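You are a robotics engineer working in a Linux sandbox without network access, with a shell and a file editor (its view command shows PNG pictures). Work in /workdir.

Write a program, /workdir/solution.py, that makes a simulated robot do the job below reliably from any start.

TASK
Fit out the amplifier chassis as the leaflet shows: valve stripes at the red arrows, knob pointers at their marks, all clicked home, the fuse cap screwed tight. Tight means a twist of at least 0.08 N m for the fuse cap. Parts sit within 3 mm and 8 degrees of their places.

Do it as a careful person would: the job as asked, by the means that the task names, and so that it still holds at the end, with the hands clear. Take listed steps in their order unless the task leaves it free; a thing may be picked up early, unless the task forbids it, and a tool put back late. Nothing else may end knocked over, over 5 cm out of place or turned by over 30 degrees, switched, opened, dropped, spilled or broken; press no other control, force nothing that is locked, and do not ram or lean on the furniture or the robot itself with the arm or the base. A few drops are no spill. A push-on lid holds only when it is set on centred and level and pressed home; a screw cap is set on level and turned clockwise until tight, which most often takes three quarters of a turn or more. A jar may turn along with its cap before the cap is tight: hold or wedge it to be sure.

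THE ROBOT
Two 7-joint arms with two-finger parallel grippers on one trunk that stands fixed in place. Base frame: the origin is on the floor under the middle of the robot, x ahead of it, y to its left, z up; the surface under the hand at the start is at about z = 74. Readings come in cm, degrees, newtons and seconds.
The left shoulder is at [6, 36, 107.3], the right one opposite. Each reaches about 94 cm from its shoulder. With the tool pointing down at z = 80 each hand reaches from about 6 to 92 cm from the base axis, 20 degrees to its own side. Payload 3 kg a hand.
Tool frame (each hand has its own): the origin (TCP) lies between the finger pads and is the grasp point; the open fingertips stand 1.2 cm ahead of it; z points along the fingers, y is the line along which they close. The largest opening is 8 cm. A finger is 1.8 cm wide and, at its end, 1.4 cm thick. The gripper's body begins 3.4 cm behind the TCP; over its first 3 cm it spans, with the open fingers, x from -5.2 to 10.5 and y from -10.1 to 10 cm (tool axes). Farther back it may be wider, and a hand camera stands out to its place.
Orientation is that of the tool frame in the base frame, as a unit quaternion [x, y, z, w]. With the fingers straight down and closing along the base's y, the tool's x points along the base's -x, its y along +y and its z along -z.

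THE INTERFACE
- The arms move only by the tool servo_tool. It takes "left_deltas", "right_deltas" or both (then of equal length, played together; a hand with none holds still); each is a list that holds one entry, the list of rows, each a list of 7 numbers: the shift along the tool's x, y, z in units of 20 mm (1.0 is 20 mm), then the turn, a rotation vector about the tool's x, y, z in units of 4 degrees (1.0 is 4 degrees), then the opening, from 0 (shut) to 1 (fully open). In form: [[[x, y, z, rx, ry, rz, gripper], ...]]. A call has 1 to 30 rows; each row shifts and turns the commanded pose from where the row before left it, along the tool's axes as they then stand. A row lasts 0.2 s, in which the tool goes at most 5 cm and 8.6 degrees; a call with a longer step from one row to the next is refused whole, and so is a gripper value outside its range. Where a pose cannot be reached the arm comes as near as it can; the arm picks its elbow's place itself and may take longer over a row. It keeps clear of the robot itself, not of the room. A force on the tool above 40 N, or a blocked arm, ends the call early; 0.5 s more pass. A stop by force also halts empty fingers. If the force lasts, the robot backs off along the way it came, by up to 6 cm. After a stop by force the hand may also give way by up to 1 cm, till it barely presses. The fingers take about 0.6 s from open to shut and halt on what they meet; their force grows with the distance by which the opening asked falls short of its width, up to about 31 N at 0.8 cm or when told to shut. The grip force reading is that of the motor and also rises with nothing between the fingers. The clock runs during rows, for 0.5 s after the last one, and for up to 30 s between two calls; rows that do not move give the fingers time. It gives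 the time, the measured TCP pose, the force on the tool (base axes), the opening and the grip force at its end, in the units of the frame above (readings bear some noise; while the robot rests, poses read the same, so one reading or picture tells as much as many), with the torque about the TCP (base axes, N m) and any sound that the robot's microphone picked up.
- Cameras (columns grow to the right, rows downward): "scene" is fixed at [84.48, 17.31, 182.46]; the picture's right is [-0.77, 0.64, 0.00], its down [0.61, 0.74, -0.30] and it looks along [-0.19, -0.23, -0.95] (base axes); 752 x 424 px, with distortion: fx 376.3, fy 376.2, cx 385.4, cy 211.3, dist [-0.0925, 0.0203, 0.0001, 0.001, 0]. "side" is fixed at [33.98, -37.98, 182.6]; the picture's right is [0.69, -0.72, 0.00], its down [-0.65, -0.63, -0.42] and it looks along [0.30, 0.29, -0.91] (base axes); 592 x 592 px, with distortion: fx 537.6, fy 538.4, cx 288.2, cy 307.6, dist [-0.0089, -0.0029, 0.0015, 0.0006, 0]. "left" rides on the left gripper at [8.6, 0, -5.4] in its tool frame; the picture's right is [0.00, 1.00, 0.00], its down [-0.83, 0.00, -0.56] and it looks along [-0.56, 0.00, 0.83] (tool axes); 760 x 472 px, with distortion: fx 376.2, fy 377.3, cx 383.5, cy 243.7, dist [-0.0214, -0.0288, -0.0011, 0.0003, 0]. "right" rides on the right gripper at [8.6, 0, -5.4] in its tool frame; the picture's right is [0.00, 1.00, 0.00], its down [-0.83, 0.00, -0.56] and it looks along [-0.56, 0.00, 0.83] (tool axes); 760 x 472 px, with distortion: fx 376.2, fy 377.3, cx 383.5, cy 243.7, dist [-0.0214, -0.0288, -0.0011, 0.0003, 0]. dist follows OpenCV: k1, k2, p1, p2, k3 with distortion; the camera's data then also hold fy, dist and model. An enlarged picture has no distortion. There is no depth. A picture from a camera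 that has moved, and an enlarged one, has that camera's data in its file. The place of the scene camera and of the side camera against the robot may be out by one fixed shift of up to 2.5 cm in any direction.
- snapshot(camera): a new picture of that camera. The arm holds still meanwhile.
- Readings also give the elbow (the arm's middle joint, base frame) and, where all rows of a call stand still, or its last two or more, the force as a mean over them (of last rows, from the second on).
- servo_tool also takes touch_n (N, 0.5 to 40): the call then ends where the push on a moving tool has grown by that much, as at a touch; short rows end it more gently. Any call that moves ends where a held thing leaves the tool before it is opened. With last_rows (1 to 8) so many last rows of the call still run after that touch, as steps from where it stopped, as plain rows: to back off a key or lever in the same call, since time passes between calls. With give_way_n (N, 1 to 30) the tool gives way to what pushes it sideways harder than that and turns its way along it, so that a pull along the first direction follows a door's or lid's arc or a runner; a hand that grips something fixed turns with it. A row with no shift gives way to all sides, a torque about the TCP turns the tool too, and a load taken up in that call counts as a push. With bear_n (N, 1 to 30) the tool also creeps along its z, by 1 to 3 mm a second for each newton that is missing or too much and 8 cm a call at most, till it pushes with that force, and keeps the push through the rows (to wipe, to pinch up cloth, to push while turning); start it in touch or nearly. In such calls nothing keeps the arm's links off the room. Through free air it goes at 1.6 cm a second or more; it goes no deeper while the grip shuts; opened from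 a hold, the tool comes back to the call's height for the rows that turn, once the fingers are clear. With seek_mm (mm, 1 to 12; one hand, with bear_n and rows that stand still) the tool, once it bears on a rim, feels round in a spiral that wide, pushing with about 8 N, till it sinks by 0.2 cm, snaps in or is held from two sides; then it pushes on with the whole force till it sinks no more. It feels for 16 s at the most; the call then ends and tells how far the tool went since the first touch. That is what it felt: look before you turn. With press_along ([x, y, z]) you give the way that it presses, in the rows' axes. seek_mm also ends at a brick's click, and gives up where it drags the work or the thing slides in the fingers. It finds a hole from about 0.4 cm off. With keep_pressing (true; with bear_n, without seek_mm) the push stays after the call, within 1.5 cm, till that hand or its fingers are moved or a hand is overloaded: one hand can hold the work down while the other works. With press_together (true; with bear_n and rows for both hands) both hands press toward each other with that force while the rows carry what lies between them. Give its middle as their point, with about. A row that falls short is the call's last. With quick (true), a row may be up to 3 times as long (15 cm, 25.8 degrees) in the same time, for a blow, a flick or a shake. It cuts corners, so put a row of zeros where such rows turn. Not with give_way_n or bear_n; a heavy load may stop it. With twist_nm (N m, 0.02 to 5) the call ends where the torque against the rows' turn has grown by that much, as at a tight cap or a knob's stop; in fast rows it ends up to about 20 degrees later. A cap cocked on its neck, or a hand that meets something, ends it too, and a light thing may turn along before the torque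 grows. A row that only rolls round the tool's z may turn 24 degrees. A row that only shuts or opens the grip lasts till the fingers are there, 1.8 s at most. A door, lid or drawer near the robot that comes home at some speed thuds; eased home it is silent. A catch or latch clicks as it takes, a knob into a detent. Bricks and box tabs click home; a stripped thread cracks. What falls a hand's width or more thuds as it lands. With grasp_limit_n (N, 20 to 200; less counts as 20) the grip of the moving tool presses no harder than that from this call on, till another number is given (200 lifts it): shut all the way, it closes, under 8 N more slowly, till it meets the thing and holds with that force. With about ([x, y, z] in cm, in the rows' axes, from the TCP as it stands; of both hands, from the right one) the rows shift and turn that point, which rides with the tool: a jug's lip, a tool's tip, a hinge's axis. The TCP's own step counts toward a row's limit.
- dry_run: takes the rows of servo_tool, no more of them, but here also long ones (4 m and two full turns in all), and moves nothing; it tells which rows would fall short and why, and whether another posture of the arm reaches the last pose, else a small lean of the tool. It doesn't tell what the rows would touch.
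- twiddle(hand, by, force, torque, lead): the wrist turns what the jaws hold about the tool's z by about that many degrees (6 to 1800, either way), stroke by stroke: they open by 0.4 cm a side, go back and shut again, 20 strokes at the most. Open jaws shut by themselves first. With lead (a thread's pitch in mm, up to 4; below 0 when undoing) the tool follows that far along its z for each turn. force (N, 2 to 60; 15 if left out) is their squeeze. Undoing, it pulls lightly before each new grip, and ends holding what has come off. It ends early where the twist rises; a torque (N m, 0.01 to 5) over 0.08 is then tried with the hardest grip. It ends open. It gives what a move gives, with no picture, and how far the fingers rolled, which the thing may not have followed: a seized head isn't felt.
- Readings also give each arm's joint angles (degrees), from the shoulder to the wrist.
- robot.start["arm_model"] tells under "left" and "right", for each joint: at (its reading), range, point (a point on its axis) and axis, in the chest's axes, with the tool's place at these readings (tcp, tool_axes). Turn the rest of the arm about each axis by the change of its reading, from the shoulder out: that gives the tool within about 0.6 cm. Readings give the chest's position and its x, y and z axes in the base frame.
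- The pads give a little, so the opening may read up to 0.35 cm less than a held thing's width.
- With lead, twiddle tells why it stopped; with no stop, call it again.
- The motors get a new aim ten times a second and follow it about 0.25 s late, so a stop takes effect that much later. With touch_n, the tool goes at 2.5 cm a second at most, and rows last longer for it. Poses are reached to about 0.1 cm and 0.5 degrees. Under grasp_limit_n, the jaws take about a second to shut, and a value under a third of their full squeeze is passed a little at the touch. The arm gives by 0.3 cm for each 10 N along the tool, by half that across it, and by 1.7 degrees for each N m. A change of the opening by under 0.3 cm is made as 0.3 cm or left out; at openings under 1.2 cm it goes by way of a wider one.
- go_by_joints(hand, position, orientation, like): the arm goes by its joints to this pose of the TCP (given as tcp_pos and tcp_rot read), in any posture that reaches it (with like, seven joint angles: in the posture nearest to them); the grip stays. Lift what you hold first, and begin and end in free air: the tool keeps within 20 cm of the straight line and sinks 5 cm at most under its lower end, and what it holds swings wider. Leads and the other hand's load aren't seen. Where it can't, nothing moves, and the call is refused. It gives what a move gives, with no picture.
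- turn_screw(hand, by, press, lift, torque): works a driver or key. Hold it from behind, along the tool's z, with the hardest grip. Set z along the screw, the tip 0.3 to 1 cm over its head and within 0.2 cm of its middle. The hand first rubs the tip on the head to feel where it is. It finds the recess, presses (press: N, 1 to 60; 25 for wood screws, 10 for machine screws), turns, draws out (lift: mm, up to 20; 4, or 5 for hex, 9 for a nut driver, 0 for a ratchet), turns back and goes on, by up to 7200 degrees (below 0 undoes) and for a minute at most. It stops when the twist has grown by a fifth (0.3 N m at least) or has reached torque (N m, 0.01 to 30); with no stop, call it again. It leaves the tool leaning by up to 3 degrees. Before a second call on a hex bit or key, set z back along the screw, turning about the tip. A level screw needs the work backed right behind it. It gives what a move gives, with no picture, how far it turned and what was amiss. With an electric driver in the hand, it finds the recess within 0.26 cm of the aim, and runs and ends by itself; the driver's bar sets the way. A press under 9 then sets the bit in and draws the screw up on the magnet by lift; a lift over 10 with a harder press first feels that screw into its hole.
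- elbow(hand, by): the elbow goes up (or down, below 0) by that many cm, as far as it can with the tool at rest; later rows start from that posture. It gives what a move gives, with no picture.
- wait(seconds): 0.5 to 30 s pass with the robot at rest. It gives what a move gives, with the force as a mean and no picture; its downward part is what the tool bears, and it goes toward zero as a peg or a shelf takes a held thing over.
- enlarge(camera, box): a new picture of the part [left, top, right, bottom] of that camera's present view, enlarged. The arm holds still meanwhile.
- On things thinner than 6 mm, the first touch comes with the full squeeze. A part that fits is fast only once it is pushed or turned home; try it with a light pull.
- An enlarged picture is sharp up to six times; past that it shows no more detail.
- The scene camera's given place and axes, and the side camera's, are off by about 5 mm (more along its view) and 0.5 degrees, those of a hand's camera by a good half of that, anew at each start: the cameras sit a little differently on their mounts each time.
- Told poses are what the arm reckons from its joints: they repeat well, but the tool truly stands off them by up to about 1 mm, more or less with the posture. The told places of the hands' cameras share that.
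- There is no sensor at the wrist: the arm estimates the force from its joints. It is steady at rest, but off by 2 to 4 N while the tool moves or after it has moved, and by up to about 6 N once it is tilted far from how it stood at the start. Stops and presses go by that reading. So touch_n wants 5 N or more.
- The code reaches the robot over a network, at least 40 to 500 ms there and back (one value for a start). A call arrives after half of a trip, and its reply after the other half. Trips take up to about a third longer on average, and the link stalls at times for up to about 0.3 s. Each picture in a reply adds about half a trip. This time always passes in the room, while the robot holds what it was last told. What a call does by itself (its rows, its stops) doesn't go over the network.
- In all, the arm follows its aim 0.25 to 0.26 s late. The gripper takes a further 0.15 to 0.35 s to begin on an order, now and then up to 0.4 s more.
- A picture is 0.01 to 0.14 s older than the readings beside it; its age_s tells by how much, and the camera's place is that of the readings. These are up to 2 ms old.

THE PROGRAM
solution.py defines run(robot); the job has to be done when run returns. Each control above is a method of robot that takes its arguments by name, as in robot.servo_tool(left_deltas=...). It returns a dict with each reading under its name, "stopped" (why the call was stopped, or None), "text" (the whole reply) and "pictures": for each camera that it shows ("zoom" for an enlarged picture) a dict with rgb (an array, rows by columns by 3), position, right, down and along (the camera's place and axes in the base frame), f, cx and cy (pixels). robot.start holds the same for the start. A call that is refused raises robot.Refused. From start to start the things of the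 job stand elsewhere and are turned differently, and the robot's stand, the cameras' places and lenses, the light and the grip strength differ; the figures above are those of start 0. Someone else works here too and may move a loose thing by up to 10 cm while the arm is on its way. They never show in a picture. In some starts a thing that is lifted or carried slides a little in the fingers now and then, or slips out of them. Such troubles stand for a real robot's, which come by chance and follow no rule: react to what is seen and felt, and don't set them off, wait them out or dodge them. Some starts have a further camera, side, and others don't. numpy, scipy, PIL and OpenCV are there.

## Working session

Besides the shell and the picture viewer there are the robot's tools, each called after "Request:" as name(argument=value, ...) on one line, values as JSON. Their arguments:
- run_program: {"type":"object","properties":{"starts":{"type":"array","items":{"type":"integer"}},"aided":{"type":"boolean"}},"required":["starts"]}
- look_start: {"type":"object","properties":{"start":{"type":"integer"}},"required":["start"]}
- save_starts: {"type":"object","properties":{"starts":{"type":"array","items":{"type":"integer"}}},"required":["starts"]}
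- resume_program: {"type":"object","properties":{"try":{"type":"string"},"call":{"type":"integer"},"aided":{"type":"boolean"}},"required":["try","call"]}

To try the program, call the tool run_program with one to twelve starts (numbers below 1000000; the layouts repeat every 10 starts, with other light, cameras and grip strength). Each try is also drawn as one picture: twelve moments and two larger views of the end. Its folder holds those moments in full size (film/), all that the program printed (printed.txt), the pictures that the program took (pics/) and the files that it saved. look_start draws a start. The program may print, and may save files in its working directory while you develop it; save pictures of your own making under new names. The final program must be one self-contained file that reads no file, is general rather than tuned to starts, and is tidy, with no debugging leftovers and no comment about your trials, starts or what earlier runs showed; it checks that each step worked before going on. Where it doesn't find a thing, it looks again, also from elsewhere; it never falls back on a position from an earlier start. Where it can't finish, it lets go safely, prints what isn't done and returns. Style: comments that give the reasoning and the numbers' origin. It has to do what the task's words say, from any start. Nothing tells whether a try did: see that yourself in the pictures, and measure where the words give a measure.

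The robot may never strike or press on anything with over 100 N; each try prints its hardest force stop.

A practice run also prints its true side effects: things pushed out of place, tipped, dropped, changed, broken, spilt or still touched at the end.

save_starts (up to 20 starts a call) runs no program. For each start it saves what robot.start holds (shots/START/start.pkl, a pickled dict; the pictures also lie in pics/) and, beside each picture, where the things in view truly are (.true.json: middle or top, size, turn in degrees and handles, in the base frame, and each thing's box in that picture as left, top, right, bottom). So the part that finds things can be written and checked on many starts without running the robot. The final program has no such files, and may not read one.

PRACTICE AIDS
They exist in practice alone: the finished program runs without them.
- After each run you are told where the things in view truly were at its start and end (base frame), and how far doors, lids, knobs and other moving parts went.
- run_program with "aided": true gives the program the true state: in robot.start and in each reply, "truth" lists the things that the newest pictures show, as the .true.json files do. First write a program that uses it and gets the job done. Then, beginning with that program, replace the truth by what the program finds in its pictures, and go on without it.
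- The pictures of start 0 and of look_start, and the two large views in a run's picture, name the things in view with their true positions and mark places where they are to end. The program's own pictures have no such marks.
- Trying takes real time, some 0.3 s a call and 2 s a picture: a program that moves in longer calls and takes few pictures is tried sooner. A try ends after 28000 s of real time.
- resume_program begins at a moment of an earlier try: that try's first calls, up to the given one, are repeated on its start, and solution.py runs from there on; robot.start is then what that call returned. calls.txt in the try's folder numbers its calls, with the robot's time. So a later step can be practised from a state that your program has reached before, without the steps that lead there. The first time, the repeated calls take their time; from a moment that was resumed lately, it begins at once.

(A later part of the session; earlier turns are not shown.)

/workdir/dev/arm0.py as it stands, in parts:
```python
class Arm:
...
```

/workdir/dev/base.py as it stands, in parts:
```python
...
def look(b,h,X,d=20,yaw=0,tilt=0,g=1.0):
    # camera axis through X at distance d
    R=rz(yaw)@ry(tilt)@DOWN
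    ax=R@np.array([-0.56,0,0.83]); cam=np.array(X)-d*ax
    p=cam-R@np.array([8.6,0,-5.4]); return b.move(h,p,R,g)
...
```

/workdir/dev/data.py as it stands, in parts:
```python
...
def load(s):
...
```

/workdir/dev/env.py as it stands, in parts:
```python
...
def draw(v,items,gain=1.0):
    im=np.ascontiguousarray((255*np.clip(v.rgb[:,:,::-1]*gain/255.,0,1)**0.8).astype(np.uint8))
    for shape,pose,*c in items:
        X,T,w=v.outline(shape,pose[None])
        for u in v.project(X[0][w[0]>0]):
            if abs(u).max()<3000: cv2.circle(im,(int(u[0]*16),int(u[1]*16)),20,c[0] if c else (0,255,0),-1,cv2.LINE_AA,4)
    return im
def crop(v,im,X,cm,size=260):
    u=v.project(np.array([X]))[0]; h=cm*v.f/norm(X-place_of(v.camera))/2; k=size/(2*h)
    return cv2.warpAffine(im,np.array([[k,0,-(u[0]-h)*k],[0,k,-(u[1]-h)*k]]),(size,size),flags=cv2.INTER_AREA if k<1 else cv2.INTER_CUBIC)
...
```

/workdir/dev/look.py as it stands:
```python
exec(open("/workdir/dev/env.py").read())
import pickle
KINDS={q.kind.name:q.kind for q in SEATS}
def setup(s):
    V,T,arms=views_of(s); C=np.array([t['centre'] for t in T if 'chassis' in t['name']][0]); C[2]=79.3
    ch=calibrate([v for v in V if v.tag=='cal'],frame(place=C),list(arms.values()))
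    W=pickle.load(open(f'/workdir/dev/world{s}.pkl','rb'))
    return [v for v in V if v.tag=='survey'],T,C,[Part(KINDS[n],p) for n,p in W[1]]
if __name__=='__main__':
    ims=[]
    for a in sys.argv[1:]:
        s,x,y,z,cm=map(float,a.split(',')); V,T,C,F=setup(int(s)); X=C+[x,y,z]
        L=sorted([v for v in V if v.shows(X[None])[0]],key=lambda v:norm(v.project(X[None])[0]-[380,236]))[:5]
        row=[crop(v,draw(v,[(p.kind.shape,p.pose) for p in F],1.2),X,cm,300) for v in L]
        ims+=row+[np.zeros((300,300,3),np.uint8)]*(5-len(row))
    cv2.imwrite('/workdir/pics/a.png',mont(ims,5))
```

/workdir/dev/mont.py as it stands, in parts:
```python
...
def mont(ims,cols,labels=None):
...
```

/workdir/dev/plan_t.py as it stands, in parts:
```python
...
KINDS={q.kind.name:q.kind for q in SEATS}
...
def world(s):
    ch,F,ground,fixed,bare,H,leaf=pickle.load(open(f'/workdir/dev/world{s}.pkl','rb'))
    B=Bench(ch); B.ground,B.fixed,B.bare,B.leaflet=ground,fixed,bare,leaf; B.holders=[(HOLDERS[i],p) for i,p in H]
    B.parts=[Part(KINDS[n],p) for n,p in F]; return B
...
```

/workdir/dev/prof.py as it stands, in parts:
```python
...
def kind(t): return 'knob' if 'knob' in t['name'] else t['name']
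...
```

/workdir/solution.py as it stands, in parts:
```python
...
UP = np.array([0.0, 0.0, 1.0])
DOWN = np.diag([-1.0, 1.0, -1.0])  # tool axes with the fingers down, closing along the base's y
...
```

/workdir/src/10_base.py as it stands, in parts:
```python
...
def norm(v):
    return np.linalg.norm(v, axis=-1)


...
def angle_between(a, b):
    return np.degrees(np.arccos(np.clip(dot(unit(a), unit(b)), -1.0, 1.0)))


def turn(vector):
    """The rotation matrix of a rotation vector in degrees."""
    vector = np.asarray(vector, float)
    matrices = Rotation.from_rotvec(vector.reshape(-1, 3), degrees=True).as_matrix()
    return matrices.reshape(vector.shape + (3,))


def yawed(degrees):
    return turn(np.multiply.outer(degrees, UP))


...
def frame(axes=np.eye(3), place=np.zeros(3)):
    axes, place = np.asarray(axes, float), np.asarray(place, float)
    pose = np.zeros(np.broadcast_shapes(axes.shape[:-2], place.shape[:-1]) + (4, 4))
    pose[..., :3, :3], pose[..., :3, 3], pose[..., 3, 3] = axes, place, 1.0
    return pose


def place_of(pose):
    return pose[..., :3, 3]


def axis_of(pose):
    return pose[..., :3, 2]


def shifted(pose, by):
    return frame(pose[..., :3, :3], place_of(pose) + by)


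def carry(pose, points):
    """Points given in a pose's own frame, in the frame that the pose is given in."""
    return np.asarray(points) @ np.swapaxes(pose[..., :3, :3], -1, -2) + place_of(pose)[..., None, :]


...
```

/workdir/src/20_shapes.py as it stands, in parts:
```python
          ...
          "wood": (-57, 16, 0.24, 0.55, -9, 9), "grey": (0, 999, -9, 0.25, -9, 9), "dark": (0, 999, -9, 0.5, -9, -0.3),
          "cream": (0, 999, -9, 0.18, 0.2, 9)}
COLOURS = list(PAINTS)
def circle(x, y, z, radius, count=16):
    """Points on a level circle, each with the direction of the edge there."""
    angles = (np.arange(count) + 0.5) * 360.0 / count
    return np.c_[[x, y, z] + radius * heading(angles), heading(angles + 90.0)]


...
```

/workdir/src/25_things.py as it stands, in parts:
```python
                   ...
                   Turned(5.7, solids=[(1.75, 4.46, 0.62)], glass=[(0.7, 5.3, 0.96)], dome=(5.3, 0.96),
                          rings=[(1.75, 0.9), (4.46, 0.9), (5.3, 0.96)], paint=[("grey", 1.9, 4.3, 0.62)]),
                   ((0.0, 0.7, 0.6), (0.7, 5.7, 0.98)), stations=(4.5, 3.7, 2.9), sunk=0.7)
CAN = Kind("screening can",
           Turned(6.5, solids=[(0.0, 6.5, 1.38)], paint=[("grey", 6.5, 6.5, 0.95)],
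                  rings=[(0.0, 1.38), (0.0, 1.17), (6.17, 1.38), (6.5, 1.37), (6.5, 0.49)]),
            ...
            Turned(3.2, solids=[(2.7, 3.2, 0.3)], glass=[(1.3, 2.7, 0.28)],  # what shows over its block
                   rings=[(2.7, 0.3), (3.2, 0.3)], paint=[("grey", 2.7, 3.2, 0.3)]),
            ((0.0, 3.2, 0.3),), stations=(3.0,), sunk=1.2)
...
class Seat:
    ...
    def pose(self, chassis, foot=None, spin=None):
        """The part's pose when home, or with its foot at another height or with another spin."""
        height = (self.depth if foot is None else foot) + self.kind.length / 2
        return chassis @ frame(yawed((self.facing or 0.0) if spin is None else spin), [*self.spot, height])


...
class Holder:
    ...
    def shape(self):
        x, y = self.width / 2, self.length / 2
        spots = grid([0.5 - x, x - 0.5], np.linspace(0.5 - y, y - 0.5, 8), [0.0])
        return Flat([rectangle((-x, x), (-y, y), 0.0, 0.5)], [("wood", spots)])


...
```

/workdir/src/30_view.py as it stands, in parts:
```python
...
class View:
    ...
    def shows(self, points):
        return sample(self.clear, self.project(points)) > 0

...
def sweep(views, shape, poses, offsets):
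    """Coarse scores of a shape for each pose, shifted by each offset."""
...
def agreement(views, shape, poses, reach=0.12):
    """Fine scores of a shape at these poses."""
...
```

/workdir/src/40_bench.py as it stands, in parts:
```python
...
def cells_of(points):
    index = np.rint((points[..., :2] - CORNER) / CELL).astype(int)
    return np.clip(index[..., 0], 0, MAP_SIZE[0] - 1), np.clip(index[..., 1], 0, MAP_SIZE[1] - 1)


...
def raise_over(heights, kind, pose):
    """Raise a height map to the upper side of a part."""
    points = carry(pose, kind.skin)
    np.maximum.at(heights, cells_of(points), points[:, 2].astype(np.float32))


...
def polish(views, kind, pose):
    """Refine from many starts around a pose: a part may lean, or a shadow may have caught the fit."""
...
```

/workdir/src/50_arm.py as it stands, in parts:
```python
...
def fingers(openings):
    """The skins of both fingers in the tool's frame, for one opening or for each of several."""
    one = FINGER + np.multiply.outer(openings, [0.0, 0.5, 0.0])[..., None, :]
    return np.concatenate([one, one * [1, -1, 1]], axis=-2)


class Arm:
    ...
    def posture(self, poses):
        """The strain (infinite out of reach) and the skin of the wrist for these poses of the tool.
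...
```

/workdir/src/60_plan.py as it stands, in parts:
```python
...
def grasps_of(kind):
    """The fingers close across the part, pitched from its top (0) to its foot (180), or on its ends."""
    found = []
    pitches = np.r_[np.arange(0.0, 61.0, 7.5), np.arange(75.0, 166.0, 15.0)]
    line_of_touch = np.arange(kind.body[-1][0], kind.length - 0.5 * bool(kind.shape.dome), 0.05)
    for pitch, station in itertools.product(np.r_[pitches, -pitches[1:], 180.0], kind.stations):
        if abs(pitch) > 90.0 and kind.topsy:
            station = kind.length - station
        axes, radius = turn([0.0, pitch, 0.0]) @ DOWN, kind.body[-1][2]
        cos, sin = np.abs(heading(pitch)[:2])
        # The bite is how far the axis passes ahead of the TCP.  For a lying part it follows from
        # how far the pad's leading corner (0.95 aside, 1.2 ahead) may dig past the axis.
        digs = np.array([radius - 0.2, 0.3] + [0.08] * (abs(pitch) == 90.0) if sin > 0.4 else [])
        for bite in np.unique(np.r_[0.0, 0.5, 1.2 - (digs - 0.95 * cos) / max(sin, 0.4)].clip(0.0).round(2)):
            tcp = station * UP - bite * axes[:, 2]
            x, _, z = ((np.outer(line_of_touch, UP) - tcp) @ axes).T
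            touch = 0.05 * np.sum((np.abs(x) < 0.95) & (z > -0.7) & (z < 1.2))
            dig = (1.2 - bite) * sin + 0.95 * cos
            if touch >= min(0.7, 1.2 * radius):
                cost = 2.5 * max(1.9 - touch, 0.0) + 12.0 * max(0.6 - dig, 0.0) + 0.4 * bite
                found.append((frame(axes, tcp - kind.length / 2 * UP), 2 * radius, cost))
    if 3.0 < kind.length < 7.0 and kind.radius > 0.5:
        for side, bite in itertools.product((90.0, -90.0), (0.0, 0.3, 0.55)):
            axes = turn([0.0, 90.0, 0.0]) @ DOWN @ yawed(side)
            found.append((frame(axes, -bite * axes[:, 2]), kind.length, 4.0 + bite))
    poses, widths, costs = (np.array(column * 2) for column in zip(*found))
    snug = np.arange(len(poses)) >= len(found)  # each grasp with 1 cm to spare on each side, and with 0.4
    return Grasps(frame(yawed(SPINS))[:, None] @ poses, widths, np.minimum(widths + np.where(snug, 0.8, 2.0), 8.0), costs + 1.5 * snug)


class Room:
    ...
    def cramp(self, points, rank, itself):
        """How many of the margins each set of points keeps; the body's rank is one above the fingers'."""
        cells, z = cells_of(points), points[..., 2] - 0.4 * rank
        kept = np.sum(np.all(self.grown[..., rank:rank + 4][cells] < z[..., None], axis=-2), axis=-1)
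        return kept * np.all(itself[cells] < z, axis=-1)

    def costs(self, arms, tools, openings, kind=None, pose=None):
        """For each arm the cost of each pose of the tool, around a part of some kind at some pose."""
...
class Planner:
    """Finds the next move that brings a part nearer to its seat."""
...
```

```bash
cd /workdir; sed -i 's/\[0.08\] \* (abs(pitch) == 90.0)/[0.08] * bool(cos < 0.01)/' src/60_plan.py
cat > dev/t2.py <<'E'
exec(open("/workdir/dev/look.py").read().rsplit("if __name__",1)[0])
np.set_printoptions(precision=2,suppress=True,linewidth=200)
inst=pickle.load(open('/workdir/dev/inst.pkl','rb')); ims=[]
for s,name in ((1,'screening can'),(8,'screening can')):
    V,T,C,F=setup(s); k=KINDS[name]
    for (ss,n,c),(_,p,a,t) in inst.items():
        if ss==s and n==name and min(norm(f.place-c) for f in F)>1:
            q=polish(V,k,p); print(s,t,a,agreement(V,k.shape,np.array([p,q])),place_of(q)-C,axis_of(q))
            L=[v for v in V if v.shows(place_of(p)[None])[0]]
            print(sweep(L,k.shape,q[None],np.zeros((1,3))))
            row=[crop(v,draw(v,[(k.shape,q)],1.2),place_of(p),13,300) for v in L[:5]]; ims+=row+[np.zeros((300,300,3),np.uint8)]*(5-len(row))
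cv2.imwrite('/workdir/pics/a.png',mont(ims,5))
E
python3 dev/t2.py &  python3 dev/plan_t.py 0; wait
```

```text
1 {'name': 'screening can', 'centre': [74.3, -39.2, 76.2], 'size': [2.8, 2.8, 6.5], 'yaw': -29.0, 'tilt': 90, 'foot_top_z': [74.2, 78.1]} 0.759698910997944 [0.45 0.46] [  7.78 -28.2   -3.11] [-0.48 -0.88  0.03]
[[0.5]]
8 {'name': 'screening can', 'centre': [76.9, -31.5, 76.2], 'size': [2.8, 2.8, 6.5], 'yaw': 39.0, 'tilt': 90, 'foot_top_z': [74.5, 77.8]} 0.7974391146055253 [0.55 0.6 ] [  5.55 -25.59  -3.23] [ 0.63 -0.77  0.13]
[[0.8]]
start 0 output v: l0/0(1) | output v: l1/10(43)_ r45/45(15) l0/0(2) | rectifie: l0/0(2) | small va: l7/7(1) | small va: l7/7(3) | small va: FAIL [ 3.7 24.7 -3.6] tilt 90 take inf seat 0.8 | screenin: r0/0(3) | screenin: r0/0(32)_ r52/38(16) r0/0(2) | screenin: r10/0(42)_ r52/38(16) r8/7(2) | filter c: r8/7(2) | filter c: r53/38(17) r8/7(3) | fuse: r7/8(6) | fuse cap: r0/0(6) | red knob: r8/7(7) | blue kno: r7/7s(9) | green kn: l7/7s(8) | yellow k: r22/23(18) l0/0s(6) | white kn: l16/45(25) l0/0s(10) 43
```

View /workdir/pics/a.png

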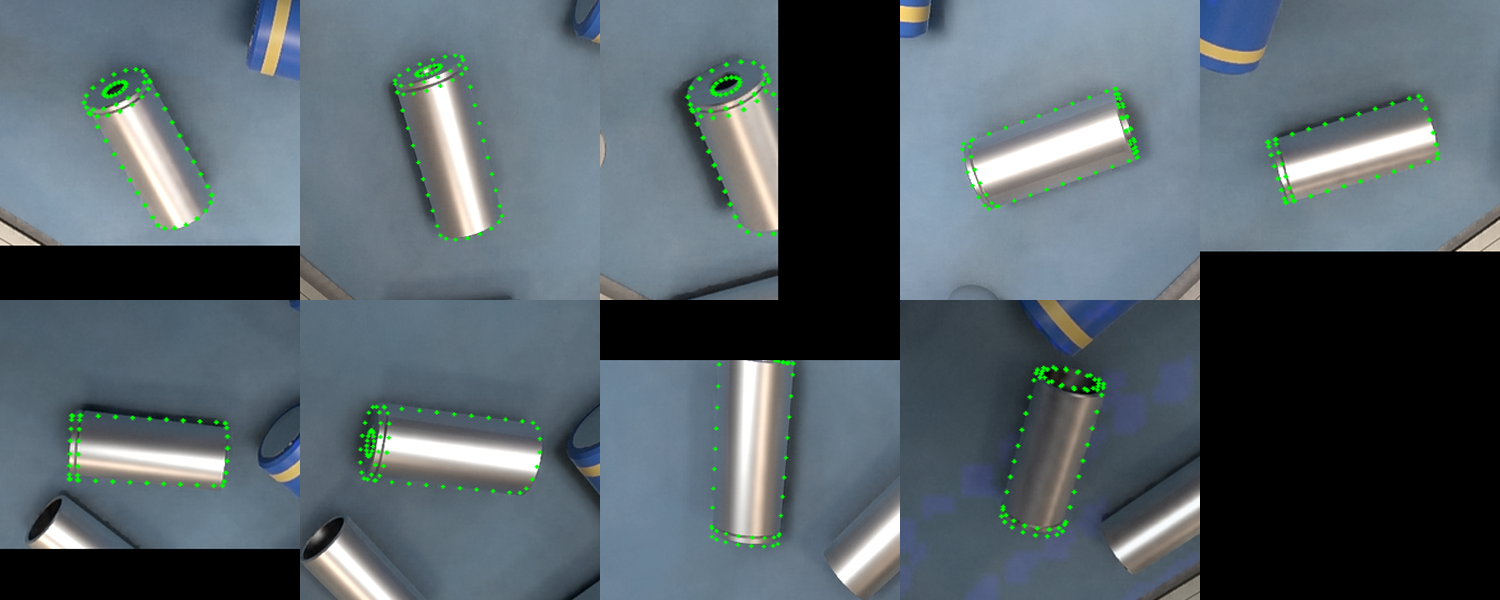

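```bash
cd /workdir; python3 - <<'E'
p='src/20_shapes.py'; s=open(p).read()
s=s.replace('''"cream": (0, 999, -9, 0.18, 0.2, 9)}''','''"cream": (0, 999, -9, 0.18, 0.2, 9), "mirror": (0, 999, -9, 0.42, -9, 9)}''')
open(p,'w').write(s)
p='src/25_things.py'; s=open(p).read()
s=s.replace('paint=[("grey", 6.5, 6.5, 0.95)]','paint=[("mirror", 0.5, 6.0, 1.38), ("mirror", 6.5, 6.5, 0.95)]').replace('paint=[("grey", 1.9, 4.3, 0.62)]','paint=[("mirror", 1.9, 4.3, 0.62)]').replace('paint=[("grey", 2.7, 3.2, 0.3)]','paint=[("mirror", 2.7, 3.2, 0.3)]')
open(p,'w').write(s)
p='src/60_plan.py'; s=open(p).read()
s=s.replace('''        for side, bite in itertools.product((90.0, -90.0), (0.0, 0.3, 0.55)):
            axes = turn([0.0, 90.0, 0.0]) @ DOWN @ yawed(side)
            found.append((frame(axes, -bite * axes[:, 2]), kind.length, 4.0 + bite))
''','''        # Taken by its ends it squares itself to the pads, so they may come a little askew.
        for side, skew, roll, bite in itertools.product((90.0, -90.0), (0.0, 10.0, -10.0), (0.0, 6.0, -6.0), (0.3, 0.6)):
            axes = turn([0.0, 90.0, 0.0]) @ DOWN @ yawed(side + skew) @ turn([roll, 0.0, 0.0])
            found.append((frame(axes, -bite * axes[:, 2]), kind.length, 4.0 + bite + 0.2 * (abs(skew) + abs(roll))))
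''')
s=s.replace('''        cells, z = cells_of(points), points[..., 2] - 0.4 * rank
        kept = np.sum(np.all(self.grown[..., rank:rank + 4][cells] < z[..., None], axis=-2), axis=-1)
        return kept * np.all(itself[cells] < z, axis=-1)
''','''        cells, z = cells_of(points), points[..., 2]
        room = np.min(z[..., None] - self.grown[..., rank:rank + 4][cells], axis=-2)
        return np.sum(room > rank * np.array([0.1, 0.4, 0.7, 1.0]), axis=-1) * np.all(itself[cells] < z - 0.4 * rank, axis=-1)
''')
open(p,'w').write(s)
E
export OMP_NUM_THREADS=1 OPENBLAS_NUM_THREADS=1; (python3 dev/t.py 1 3 5 7 9 > /tmp/a.txt 2>&1 &  python3 dev/t.py 0 2 4 6 8 > /tmp/b.txt 2>&1; wait); cat /tmp/a.txt /tmp/b.txt | sed 's/array//g' | grep -E 'start|missing|valve .* [0-9]{2,3} -?[0-9]+ .* [0-9]{2,3} '; (python3 dev/plan_t.py 0 1 2 3 4 > /tmp/a.txt 2>&1 &  python3 dev/plan_t.py 5 6 7 8 9 > /tmp/b.txt 2>&1; wait); cat /tmp/a.txt /tmp/b.txt
```

```text
start 1 12 44 18 3
   small valve       0.82 [-3.6 19.9 -2.6] 119 170 small valve 118 [ 0.1  0.1 -0.1]
   missing [] rest {}
start 3 12 46 18 3
   missing [] rest {}
start 5 12 42 18 3
   missing [] rest {}
start 7 12 22 18 3
   missing [] rest {}
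start 9 12 34 18 3
   missing [] rest {}
start 0 11 47 18 3
   missing [] rest {'white knob': (0.83, ([ 3. , 24.6, -2.3]))}
start 2 11 50 18 3
   missing [] rest {'yellow knob': (0.62, ([18.8, 26.4, -4.1]))}
start 4 11 24 18 3
   missing [] rest {}
start 6 11 33 18 3
   missing [] rest {'yellow knob': (0.63, ([19.3, 28. , -4.1]))}
start 8 12 32 18 3
   missing [] rest {'small valve': (0.54, ([ 6.8, 23.3, -2.3]))}
start 0 output v: l0/0(1) | output v: l1/10(43)_ r45/45(15) l0/0(2) | rectifie: l0/0(2) | small va: l0/0(2) | small va: l7/7(4) | small va: FAIL [ 3.7 24.7 -3.5] tilt 90 take inf seat 1.0 | screenin: r0/0(3) | screenin: r0/0(32)_ r45/45(19) l8/7(4) | screenin: r10/0(40)_ r45/45(18) r7/7(2) | filter c: r8/7(2) | filter c: r30/60(17) r8/7(3) | fuse: r7/8(6) | fuse cap: r0/0(6) | red knob: r8/7(7) | blue kno: r7/7s(9) | green kn: l7/7s(8) | yellow k: l15/15s(18) | white kn: l12/37(23) r0/0s(10) 54
start 1 output v: l0/0(1) | output v: r17/15s(36)_ r45/45(15) r0/0(2) | rectifie: l7/8(6) | small va: l1/0(2) | small va: l0/0(4) | small va: r17/15(43)_ l45/45(19) l8/8(3) | screenin: r0/0(3) | screenin: r45/45(23) r0/0(4) | screenin: r18/18(43)_ l45/45(18) l8/8(3) | filter c: r45/45(17) r8/8(3) | filter c: r29/60(25) r7/8(3) | fuse: r7/7(6) | fuse cap: r30/30(37)_ r52/38(35) r0/0(8) | red knob: r15/15s(14) | blue kno: l7/8s(10) | green kn: l15/15s(12) | yellow k: r22/23(21) l0/0s(7) | white kn: r0/0s(11) 64
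start 2 output v: l0/0(1) | output v: l2/0(37)_ l45/45(15) l8/7(2) | rectifie: l7/7(6) | small va: l0/0(2) | small va: l7/7(4) | small va: l15/15(32)_ l30/60(19) r0/0(2) | screenin: r8/7(6) | screenin: r1/0(29)_ r45/45(18) l0/0(4) | screenin: r10/10E(34)_ r30/60(18) l7/8(2) | filter c: l45/45s(25) l8/8(3) | filter c: r20/10E(32)_ r45/45(16) r8/7(3) | fuse: r0/0(6) | fuse cap: r0/0(6) | red knob: FAIL [-18.2 -32.5  -4.2] tilt 90 take 3.1 seat 2.1 | blue kno: r8/7s(8) | green kn: l7/7s(7) | yellow k: r3/30(20) l0/0s(6) | white kn: l15/15s(13) 69
start 3 output v: l15/15(4) | output v: FAIL [13.3 24.1 -3. ] tilt 92 take inf seat 4.1 | rectifie: l15/15(16) r15/15(6) | small va: l0/0(2) | small va: l0/0(3) | small va: FAIL [ 3.7 25.5 -3.5] tilt 90 take inf seat 1.5 | screenin: r23/23(10) | screenin: r15/15(5) | screenin: r0/10E(35)_ r45/45(15) r7/8(2) | filter c: r10/0(35)_ r45/45(19) r7/8(3) | filter c: l45/45(16) r0/0(2) | fuse: r0/0(6) | fuse cap: r0/0(6) | red knob: r7/8(7) | blue kno: l7/8s(9) | green kn: l7/8s(7) | yellow k: r7/8s(7) | white kn: l8/8s(14) 42
start 4 output v: l15/15(15) l15/15(5) | output v: l23/22(12) | rectifie: l15/15(13) r7/7(3) | small va: l7/7(2) | small va: l15/15(5) | small va: l15/15(7) | screenin: r15/15(6) | screenin: r1/10E(44)_ r37/52(21) r0/0(4) | screenin: r37/37(50)_ r38/53(21) r8/7(2) | filter c: r7/7(3) | filter c: r30/60(20) r0/0(2) | fuse: r7/7(7) | fuse cap: r30/60(23) r0/0(5) | red knob: r7/7(5) | blue kno: r7/7s(7) | green kn: l5/30(19) l7/7s(7) | yellow k: r6/30(18) r0/0s(7) | white kn: l30/30s(19) 52
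start 5 output v: l0/0(1) | output v: FAIL [13.6 23.9 -3. ] tilt 91 take inf seat 0.0 | rectifie: l0/0(2) | small va: l0/0(2) | small va: l7/8(2) | small va: FAIL [-0.9 18.  -3.5] tilt 90 take inf seat 1.0 | screenin: r8/8(12) l0/0(2) | screenin: r15/15(7) | screenin: r15/15(5) | filter c: r30/60(16) r7/8(3) | filter c: r1/10(30)_ r30/60(17) r0/0(2) | fuse: r0/0(6) | fuse cap: r0/0(6) | red knob: r15/15(11) | blue kno: l7/7s(11) | green kn: l7/7s(8) | yellow k: r8/8(18) r8/7s(7) | white kn: l0/0s(12) 33
start 6 output v: l8/8(2) | output v: FAIL [ 3.7 23.4 -3. ] tilt 91 take inf seat 0.5 | rectifie: l0/0(10) r8/7(2) | small va: l0/0(2) | small va: l0/0(4) | small va: l7/8(4) | screenin: r8/8(4) | screenin: r0/0(36)_ l37/53(20) l0/0(4) | screenin: r31/60(30) r8/8(2) | filter c: r0/0(29)_ r45/45(17) r8/8(3) | filter c: r10/30E(36)_ r30/60(19) r8/8(2) | fuse: r0/0(6) | fuse cap: r31/60(24) r0/0(6) | red knob: r8/8(6) | blue kno: r15/15s(9) | green kn: l7/8s(10) | yellow k: r22/23(20) r0/0s(7) | white kn: r5/15(25) r8/8s(11) 57
start 7 output v: l8/8(2) | output v: l8/8(10) r8/8(1) | rectifie: l0/0(11) r8/8(2) | small va: l0/0(1) | small va: l7/8(2) | small va: l7/8(4) | screenin: r0/0(3) | screenin: r0/0(4) | screenin: r30/60(28) r8/8(3) | filter c: r6/15(35)_ r38/52(22) r0/0(2) | filter c: r10/0(31)_ r45/45(16) r0/0(2) | fuse: r0/0(6) | fuse cap: r15/15(16) r0/0(5) | red knob: r8/8(7) | blue kno: r8/8s(7) | green kn: l7/8s(8) | yellow k: r30/30(19) r0/0s(6) | white kn: l22/23s(14) 52
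start 8 output v: l8/8(1) | output v: l8/8(5) | rectifie: l15/15(9) | small va: l0/0(2) | small va: l7/8(4) | small va: FAIL [-0.3 17.6 -3.5] tilt 90 take inf seat 1.0 | screenin: r8/8(4) | screenin: r30/60s(27) r0/0(4) | screenin: FAIL [ 11.6 -23.   -3.1] tilt 90 take inf seat 1.5 | filter c: r14/15(31)_ r30/60(18) r8/8(2) | filter c: r45/45(15) r0/0(2) | fuse: r0/0(6) | fuse cap: r0/0(6) | red knob: r7/8(6) | blue kno: l7/8s(9) | green kn: l7/8s(8) | yellow k: r15/15(17) r0/0s(6) | white kn: l7/30(23) l8/8s(11) 38
start 9 output v: l7/8(2) | output v: l15/15(6) | rectifie: l7/8(11) r8/8(2) | small va: l0/0(2) | small va: l7/8(2) | small va: FAIL [ 3.9 23.2 -3.5] tilt 90 take inf seat 1.0 | screenin: r8/7(4) | screenin: r0/0(4) | screenin: r0/0(32)_ l45/45(18) r7/8(2) | filter c: r45/45(17) r8/8(4) | filter c: r0/20E(32)_ r45/45(17) r8/8(3) | fuse: r0/0(6) | fuse cap: r0/0(6) | red knob: r0/0(8) | blue kno: l7/8(19) r7/8s(6) | green kn: l7/8s(7) | yellow k: r0/0s(7) | white kn: l8/8s(17) 46
```

```bash
cd /workdir; cat > dev/t2.py <<'E'
exec(open("/workdir/dev/plan_t.py").read().rsplit("if __name__",1)[0])
np.set_printoptions(precision=2,suppress=True,linewidth=200)
ims=[]
for s,at in ((0,(3.7,24.7)),(9,(3.9,23.2)),(3,(3.7,25.5)),(5,(-0.9,18)),(8,(-0.3,17.6)),(3,(13.3,24.1)),(5,(13.6,23.9)),(6,(3.7,23.4)),(8,(11.6,-23))):
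    B=world(s); c=place_of(B.chassis); p=min(B.parts,key=lambda p:norm((p.place-c)[:2]-at))
    if p.kind is SMALL_VALVE: B.parts=[q for q in B.parts if q is p or 'valve' not in q.kind.name]
    if p.kind is OUTPUT_VALVE: B.parts=[q for q in B.parts if q is p or q.kind is not OUTPUT_VALVE]
    arms=[Arm(R,'left'),Arm(R,'right')]; P=Planner(B,arms,p,SEATS[0]); g=P.grasps; room=P.room
    tools=(P.pose@g.poses).reshape(-1,4,4); op=np.broadcast_to(g.openings,g.poses.shape[:2]).ravel(); gi=np.arange(len(tools))%len(g.costs)
    lean,roll=angle_between(axis_of(tools),-UP),np.abs(angle_between(tools[:,:3,1],UP)-90); m=(lean<61)&(roll<31); tools,op,gi,lean,roll=tools[m],op[m],gi[m],lean[m],roll[m]
    it=np.zeros(MAP_SIZE,np.float32); raise_over(it,p.kind,p.pose)
    F=carry(tools,fingers(op)); Bd=carry(tools,BODY)
    f=(F[...,2]-room.grown[...,0][cells_of(F)]).min(1); fi=(F[...,2]-it[cells_of(F)]).min(1); b=(Bd[...,2]-room.grown[...,1][cells_of(Bd)]).min(1)-0.1
    st=np.min([np.maximum(a.posture(tools)[0],a.posture(shifted(tools,7*UP))[0]) for a in arms],0)
    w=np.minimum(np.minimum(f,fi),b)-100*~np.isfinite(st); print(s,p.kind.name,p.place-c,axis_of(p.pose))
    for k in np.argsort(-w)[:3]: print('   f %.2f it %.2f body %.2f strain %.2f lean %.0f roll %.0f w %.1f op %.1f cost %.1f'%(f[k],fi[k],b[k],st[k],lean[k],roll[k],g.widths[gi[k]],op[k],g.costs[gi[k]]),place_of(tools[k])-c)
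    k=w.argmax(); H=np.maximum(room.heights,it); i,j=cells_of(p.place); im=cv2.applyColorMap(((H[i-60:i+60,j-60:j+60]-74)*28).clip(0,255).astype(np.uint8),cv2.COLORMAP_JET); im=cv2.resize(im,None,fx=3,fy=3,interpolation=0)
    for X in np.r_[F[k][F[k][:,2]<place_of(tools[k])[2]+0.5],Bd[k][:68]]: u=((X[:2]-CORNER)/CELL-[i-60,j-60]+0.5)*3; cv2.circle(im,(int(u[1]),int(u[0])),1,(255,255,255),-1)
    ims.append(im[::-1,::-1].copy())
cv2.imwrite('pics/a.png',mont(ims,5))
E
python3 dev/t2.py
```

```text
0 small valve [ 3.73 24.69 -3.54] [-0.25 -0.97 -0.  ]
   f -0.06 it 74.95 body -0.12 strain 0.67 lean 10 roll 2 w 5.7 op 7.7 cost 6.6 [ 3.63 24.72 -2.95]
   f -0.06 it 74.95 body -0.12 strain 0.91 lean 10 roll 2 w 5.7 op 7.7 cost 6.6 [ 3.63 24.72 -2.95]
   f -0.05 it 74.97 body -0.12 strain 0.67 lean 10 roll 2 w 5.7 op 6.5 cost 8.1 [ 3.63 24.72 -2.95]
9 small valve [ 3.88 23.17 -3.52] [-0.3  -0.96  0.  ]
   f -0.23 it 2.68 body -0.29 strain 0.25 lean 6 roll 6 w 5.7 op 6.5 cost 9.3 [ 3.89 23.23 -2.93]
   f -0.23 it 2.68 body -0.29 strain 0.00 lean 6 roll 6 w 5.7 op 6.5 cost 9.3 [ 3.89 23.23 -2.93]
   f -0.29 it 74.61 body -0.29 strain 0.25 lean 6 roll 6 w 5.7 op 7.7 cost 7.8 [ 3.89 23.23 -2.93]
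3 small valve [ 3.72 25.5  -3.54] [-0.   -1.   -0.01]
   f 0.21 it 75.18 body -0.01 strain 0.06 lean 0 roll 0 w 5.7 op 7.7 cost 4.6 [ 3.72 25.49 -2.94]
   f 0.21 it 75.18 body -0.01 strain 0.22 lean 0 roll 0 w 5.7 op 7.7 cost 4.6 [ 3.72 25.49 -2.94]
   f 0.22 it 75.18 body -0.01 strain 0.22 lean 0 roll 0 w 5.7 op 6.5 cost 6.1 [ 3.72 25.49 -2.94]
5 small valve [-0.94 18.04 -3.47] [ 0.98 -0.18  0.  ]
   f 0.29 it 75.18 body 0.07 strain 0.00 lean 0 roll 0 w 5.7 op 7.7 cost 6.6 [-0.95 18.04 -2.87]
   f 0.29 it 75.18 body 0.07 strain 0.66 lean 0 roll 0 w 5.7 op 7.7 cost 6.6 [-0.95 18.04 -2.87]
   f 0.29 it 75.19 body 0.07 strain 0.00 lean 0 roll 0 w 5.7 op 6.5 cost 8.1 [-0.95 18.04 -2.87]
8 small valve [-0.25 17.63 -3.53] [-0.95  0.3  -0.  ]
   f -2.58 it 0.53 body -2.38 strain 0.07 lean 33 roll 30 w 2.0 op 2.8 cost 8.0 [-1.94 18.74 -2.58]
   f -2.63 it 1.80 body -2.38 strain 0.07 lean 33 roll 30 w 2.0 op 4.0 cost 6.5 [-1.94 18.74 -2.58]
   f -2.73 it 0.65 body -1.79 strain 0.00 lean 30 roll 30 w 2.0 op 2.8 cost 8.2 [-0.89 18.42 -2.56]
3 output valve [13.29 24.12 -2.99] [ 0.04 -1.   -0.03]
   f -1.09 it 0.79 body 0.36 strain 0.96 lean 20 roll 20 w 2.8 op 3.6 cost 8.2 [12.9  24.07 -1.93]
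   f -1.24 it 0.71 body -0.82 strain 0.90 lean 34 roll 20 w 2.8 op 3.6 cost 8.6 [12.84 24.76 -1.82]
   f -1.24 it 0.66 body -0.17 strain 1.01 lean 24 roll 20 w 2.8 op 3.6 cost 7.3 [12.9  24.36 -1.94]
5 output valve [13.59 23.94 -2.97] [-0.01 -1.   -0.03]
   f -0.53 it 1.49 body 3.17 strain 0.11 lean 10 roll 10 w 2.8 op 3.6 cost 8.2 [13.4  23.91 -1.87]
   f -0.53 it 1.49 body 2.20 strain 0.64 lean 10 roll 10 w 2.8 op 3.6 cost 8.2 [13.4  23.91 -1.87]
   f -0.58 it 1.49 body 2.15 strain 0.73 lean 10 roll 10 w 2.8 op 3.6 cost 8.2 [13.39 21.77 -1.92]
6 output valve [ 3.74 23.38 -3.03] [-0.08 -1.   -0.02]
   f -0.28 it 75.91 body -0.45 strain 0.18 lean 16 roll 0 w 2.8 op 4.8 cost 5.8 [ 3.47 19.92 -2.02]
   f -0.28 it 75.91 body -0.45 strain 0.18 lean 16 roll 0 w 2.8 op 3.6 cost 7.3 [ 3.47 19.92 -2.02]
   f -0.12 it 76.14 body -0.63 strain 0.00 lean 1 roll 0 w 2.8 op 4.8 cost 6.7 [ 3.49 20.21 -1.99]
8 screening can [ 11.56 -22.98  -3.11] [-0.01  1.    0.  ]
   f -0.54 it 0.77 body 0.03 strain 0.27 lean 25 roll 20 w 2.8 op 3.6 cost 7.3 [ 11.2  -24.33  -2.08]
   f 0.64 it 2.18 body -0.56 strain 0.00 lean 10 roll 10 w 2.8 op 3.6 cost 8.2 [ 11.35 -20.94  -2.01]
   f 0.53 it 75.43 body -0.56 strain 0.00 lean 10 roll 10 w 2.8 op 4.8 cost 6.7 [ 11.35 -20.94  -2.01]
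```

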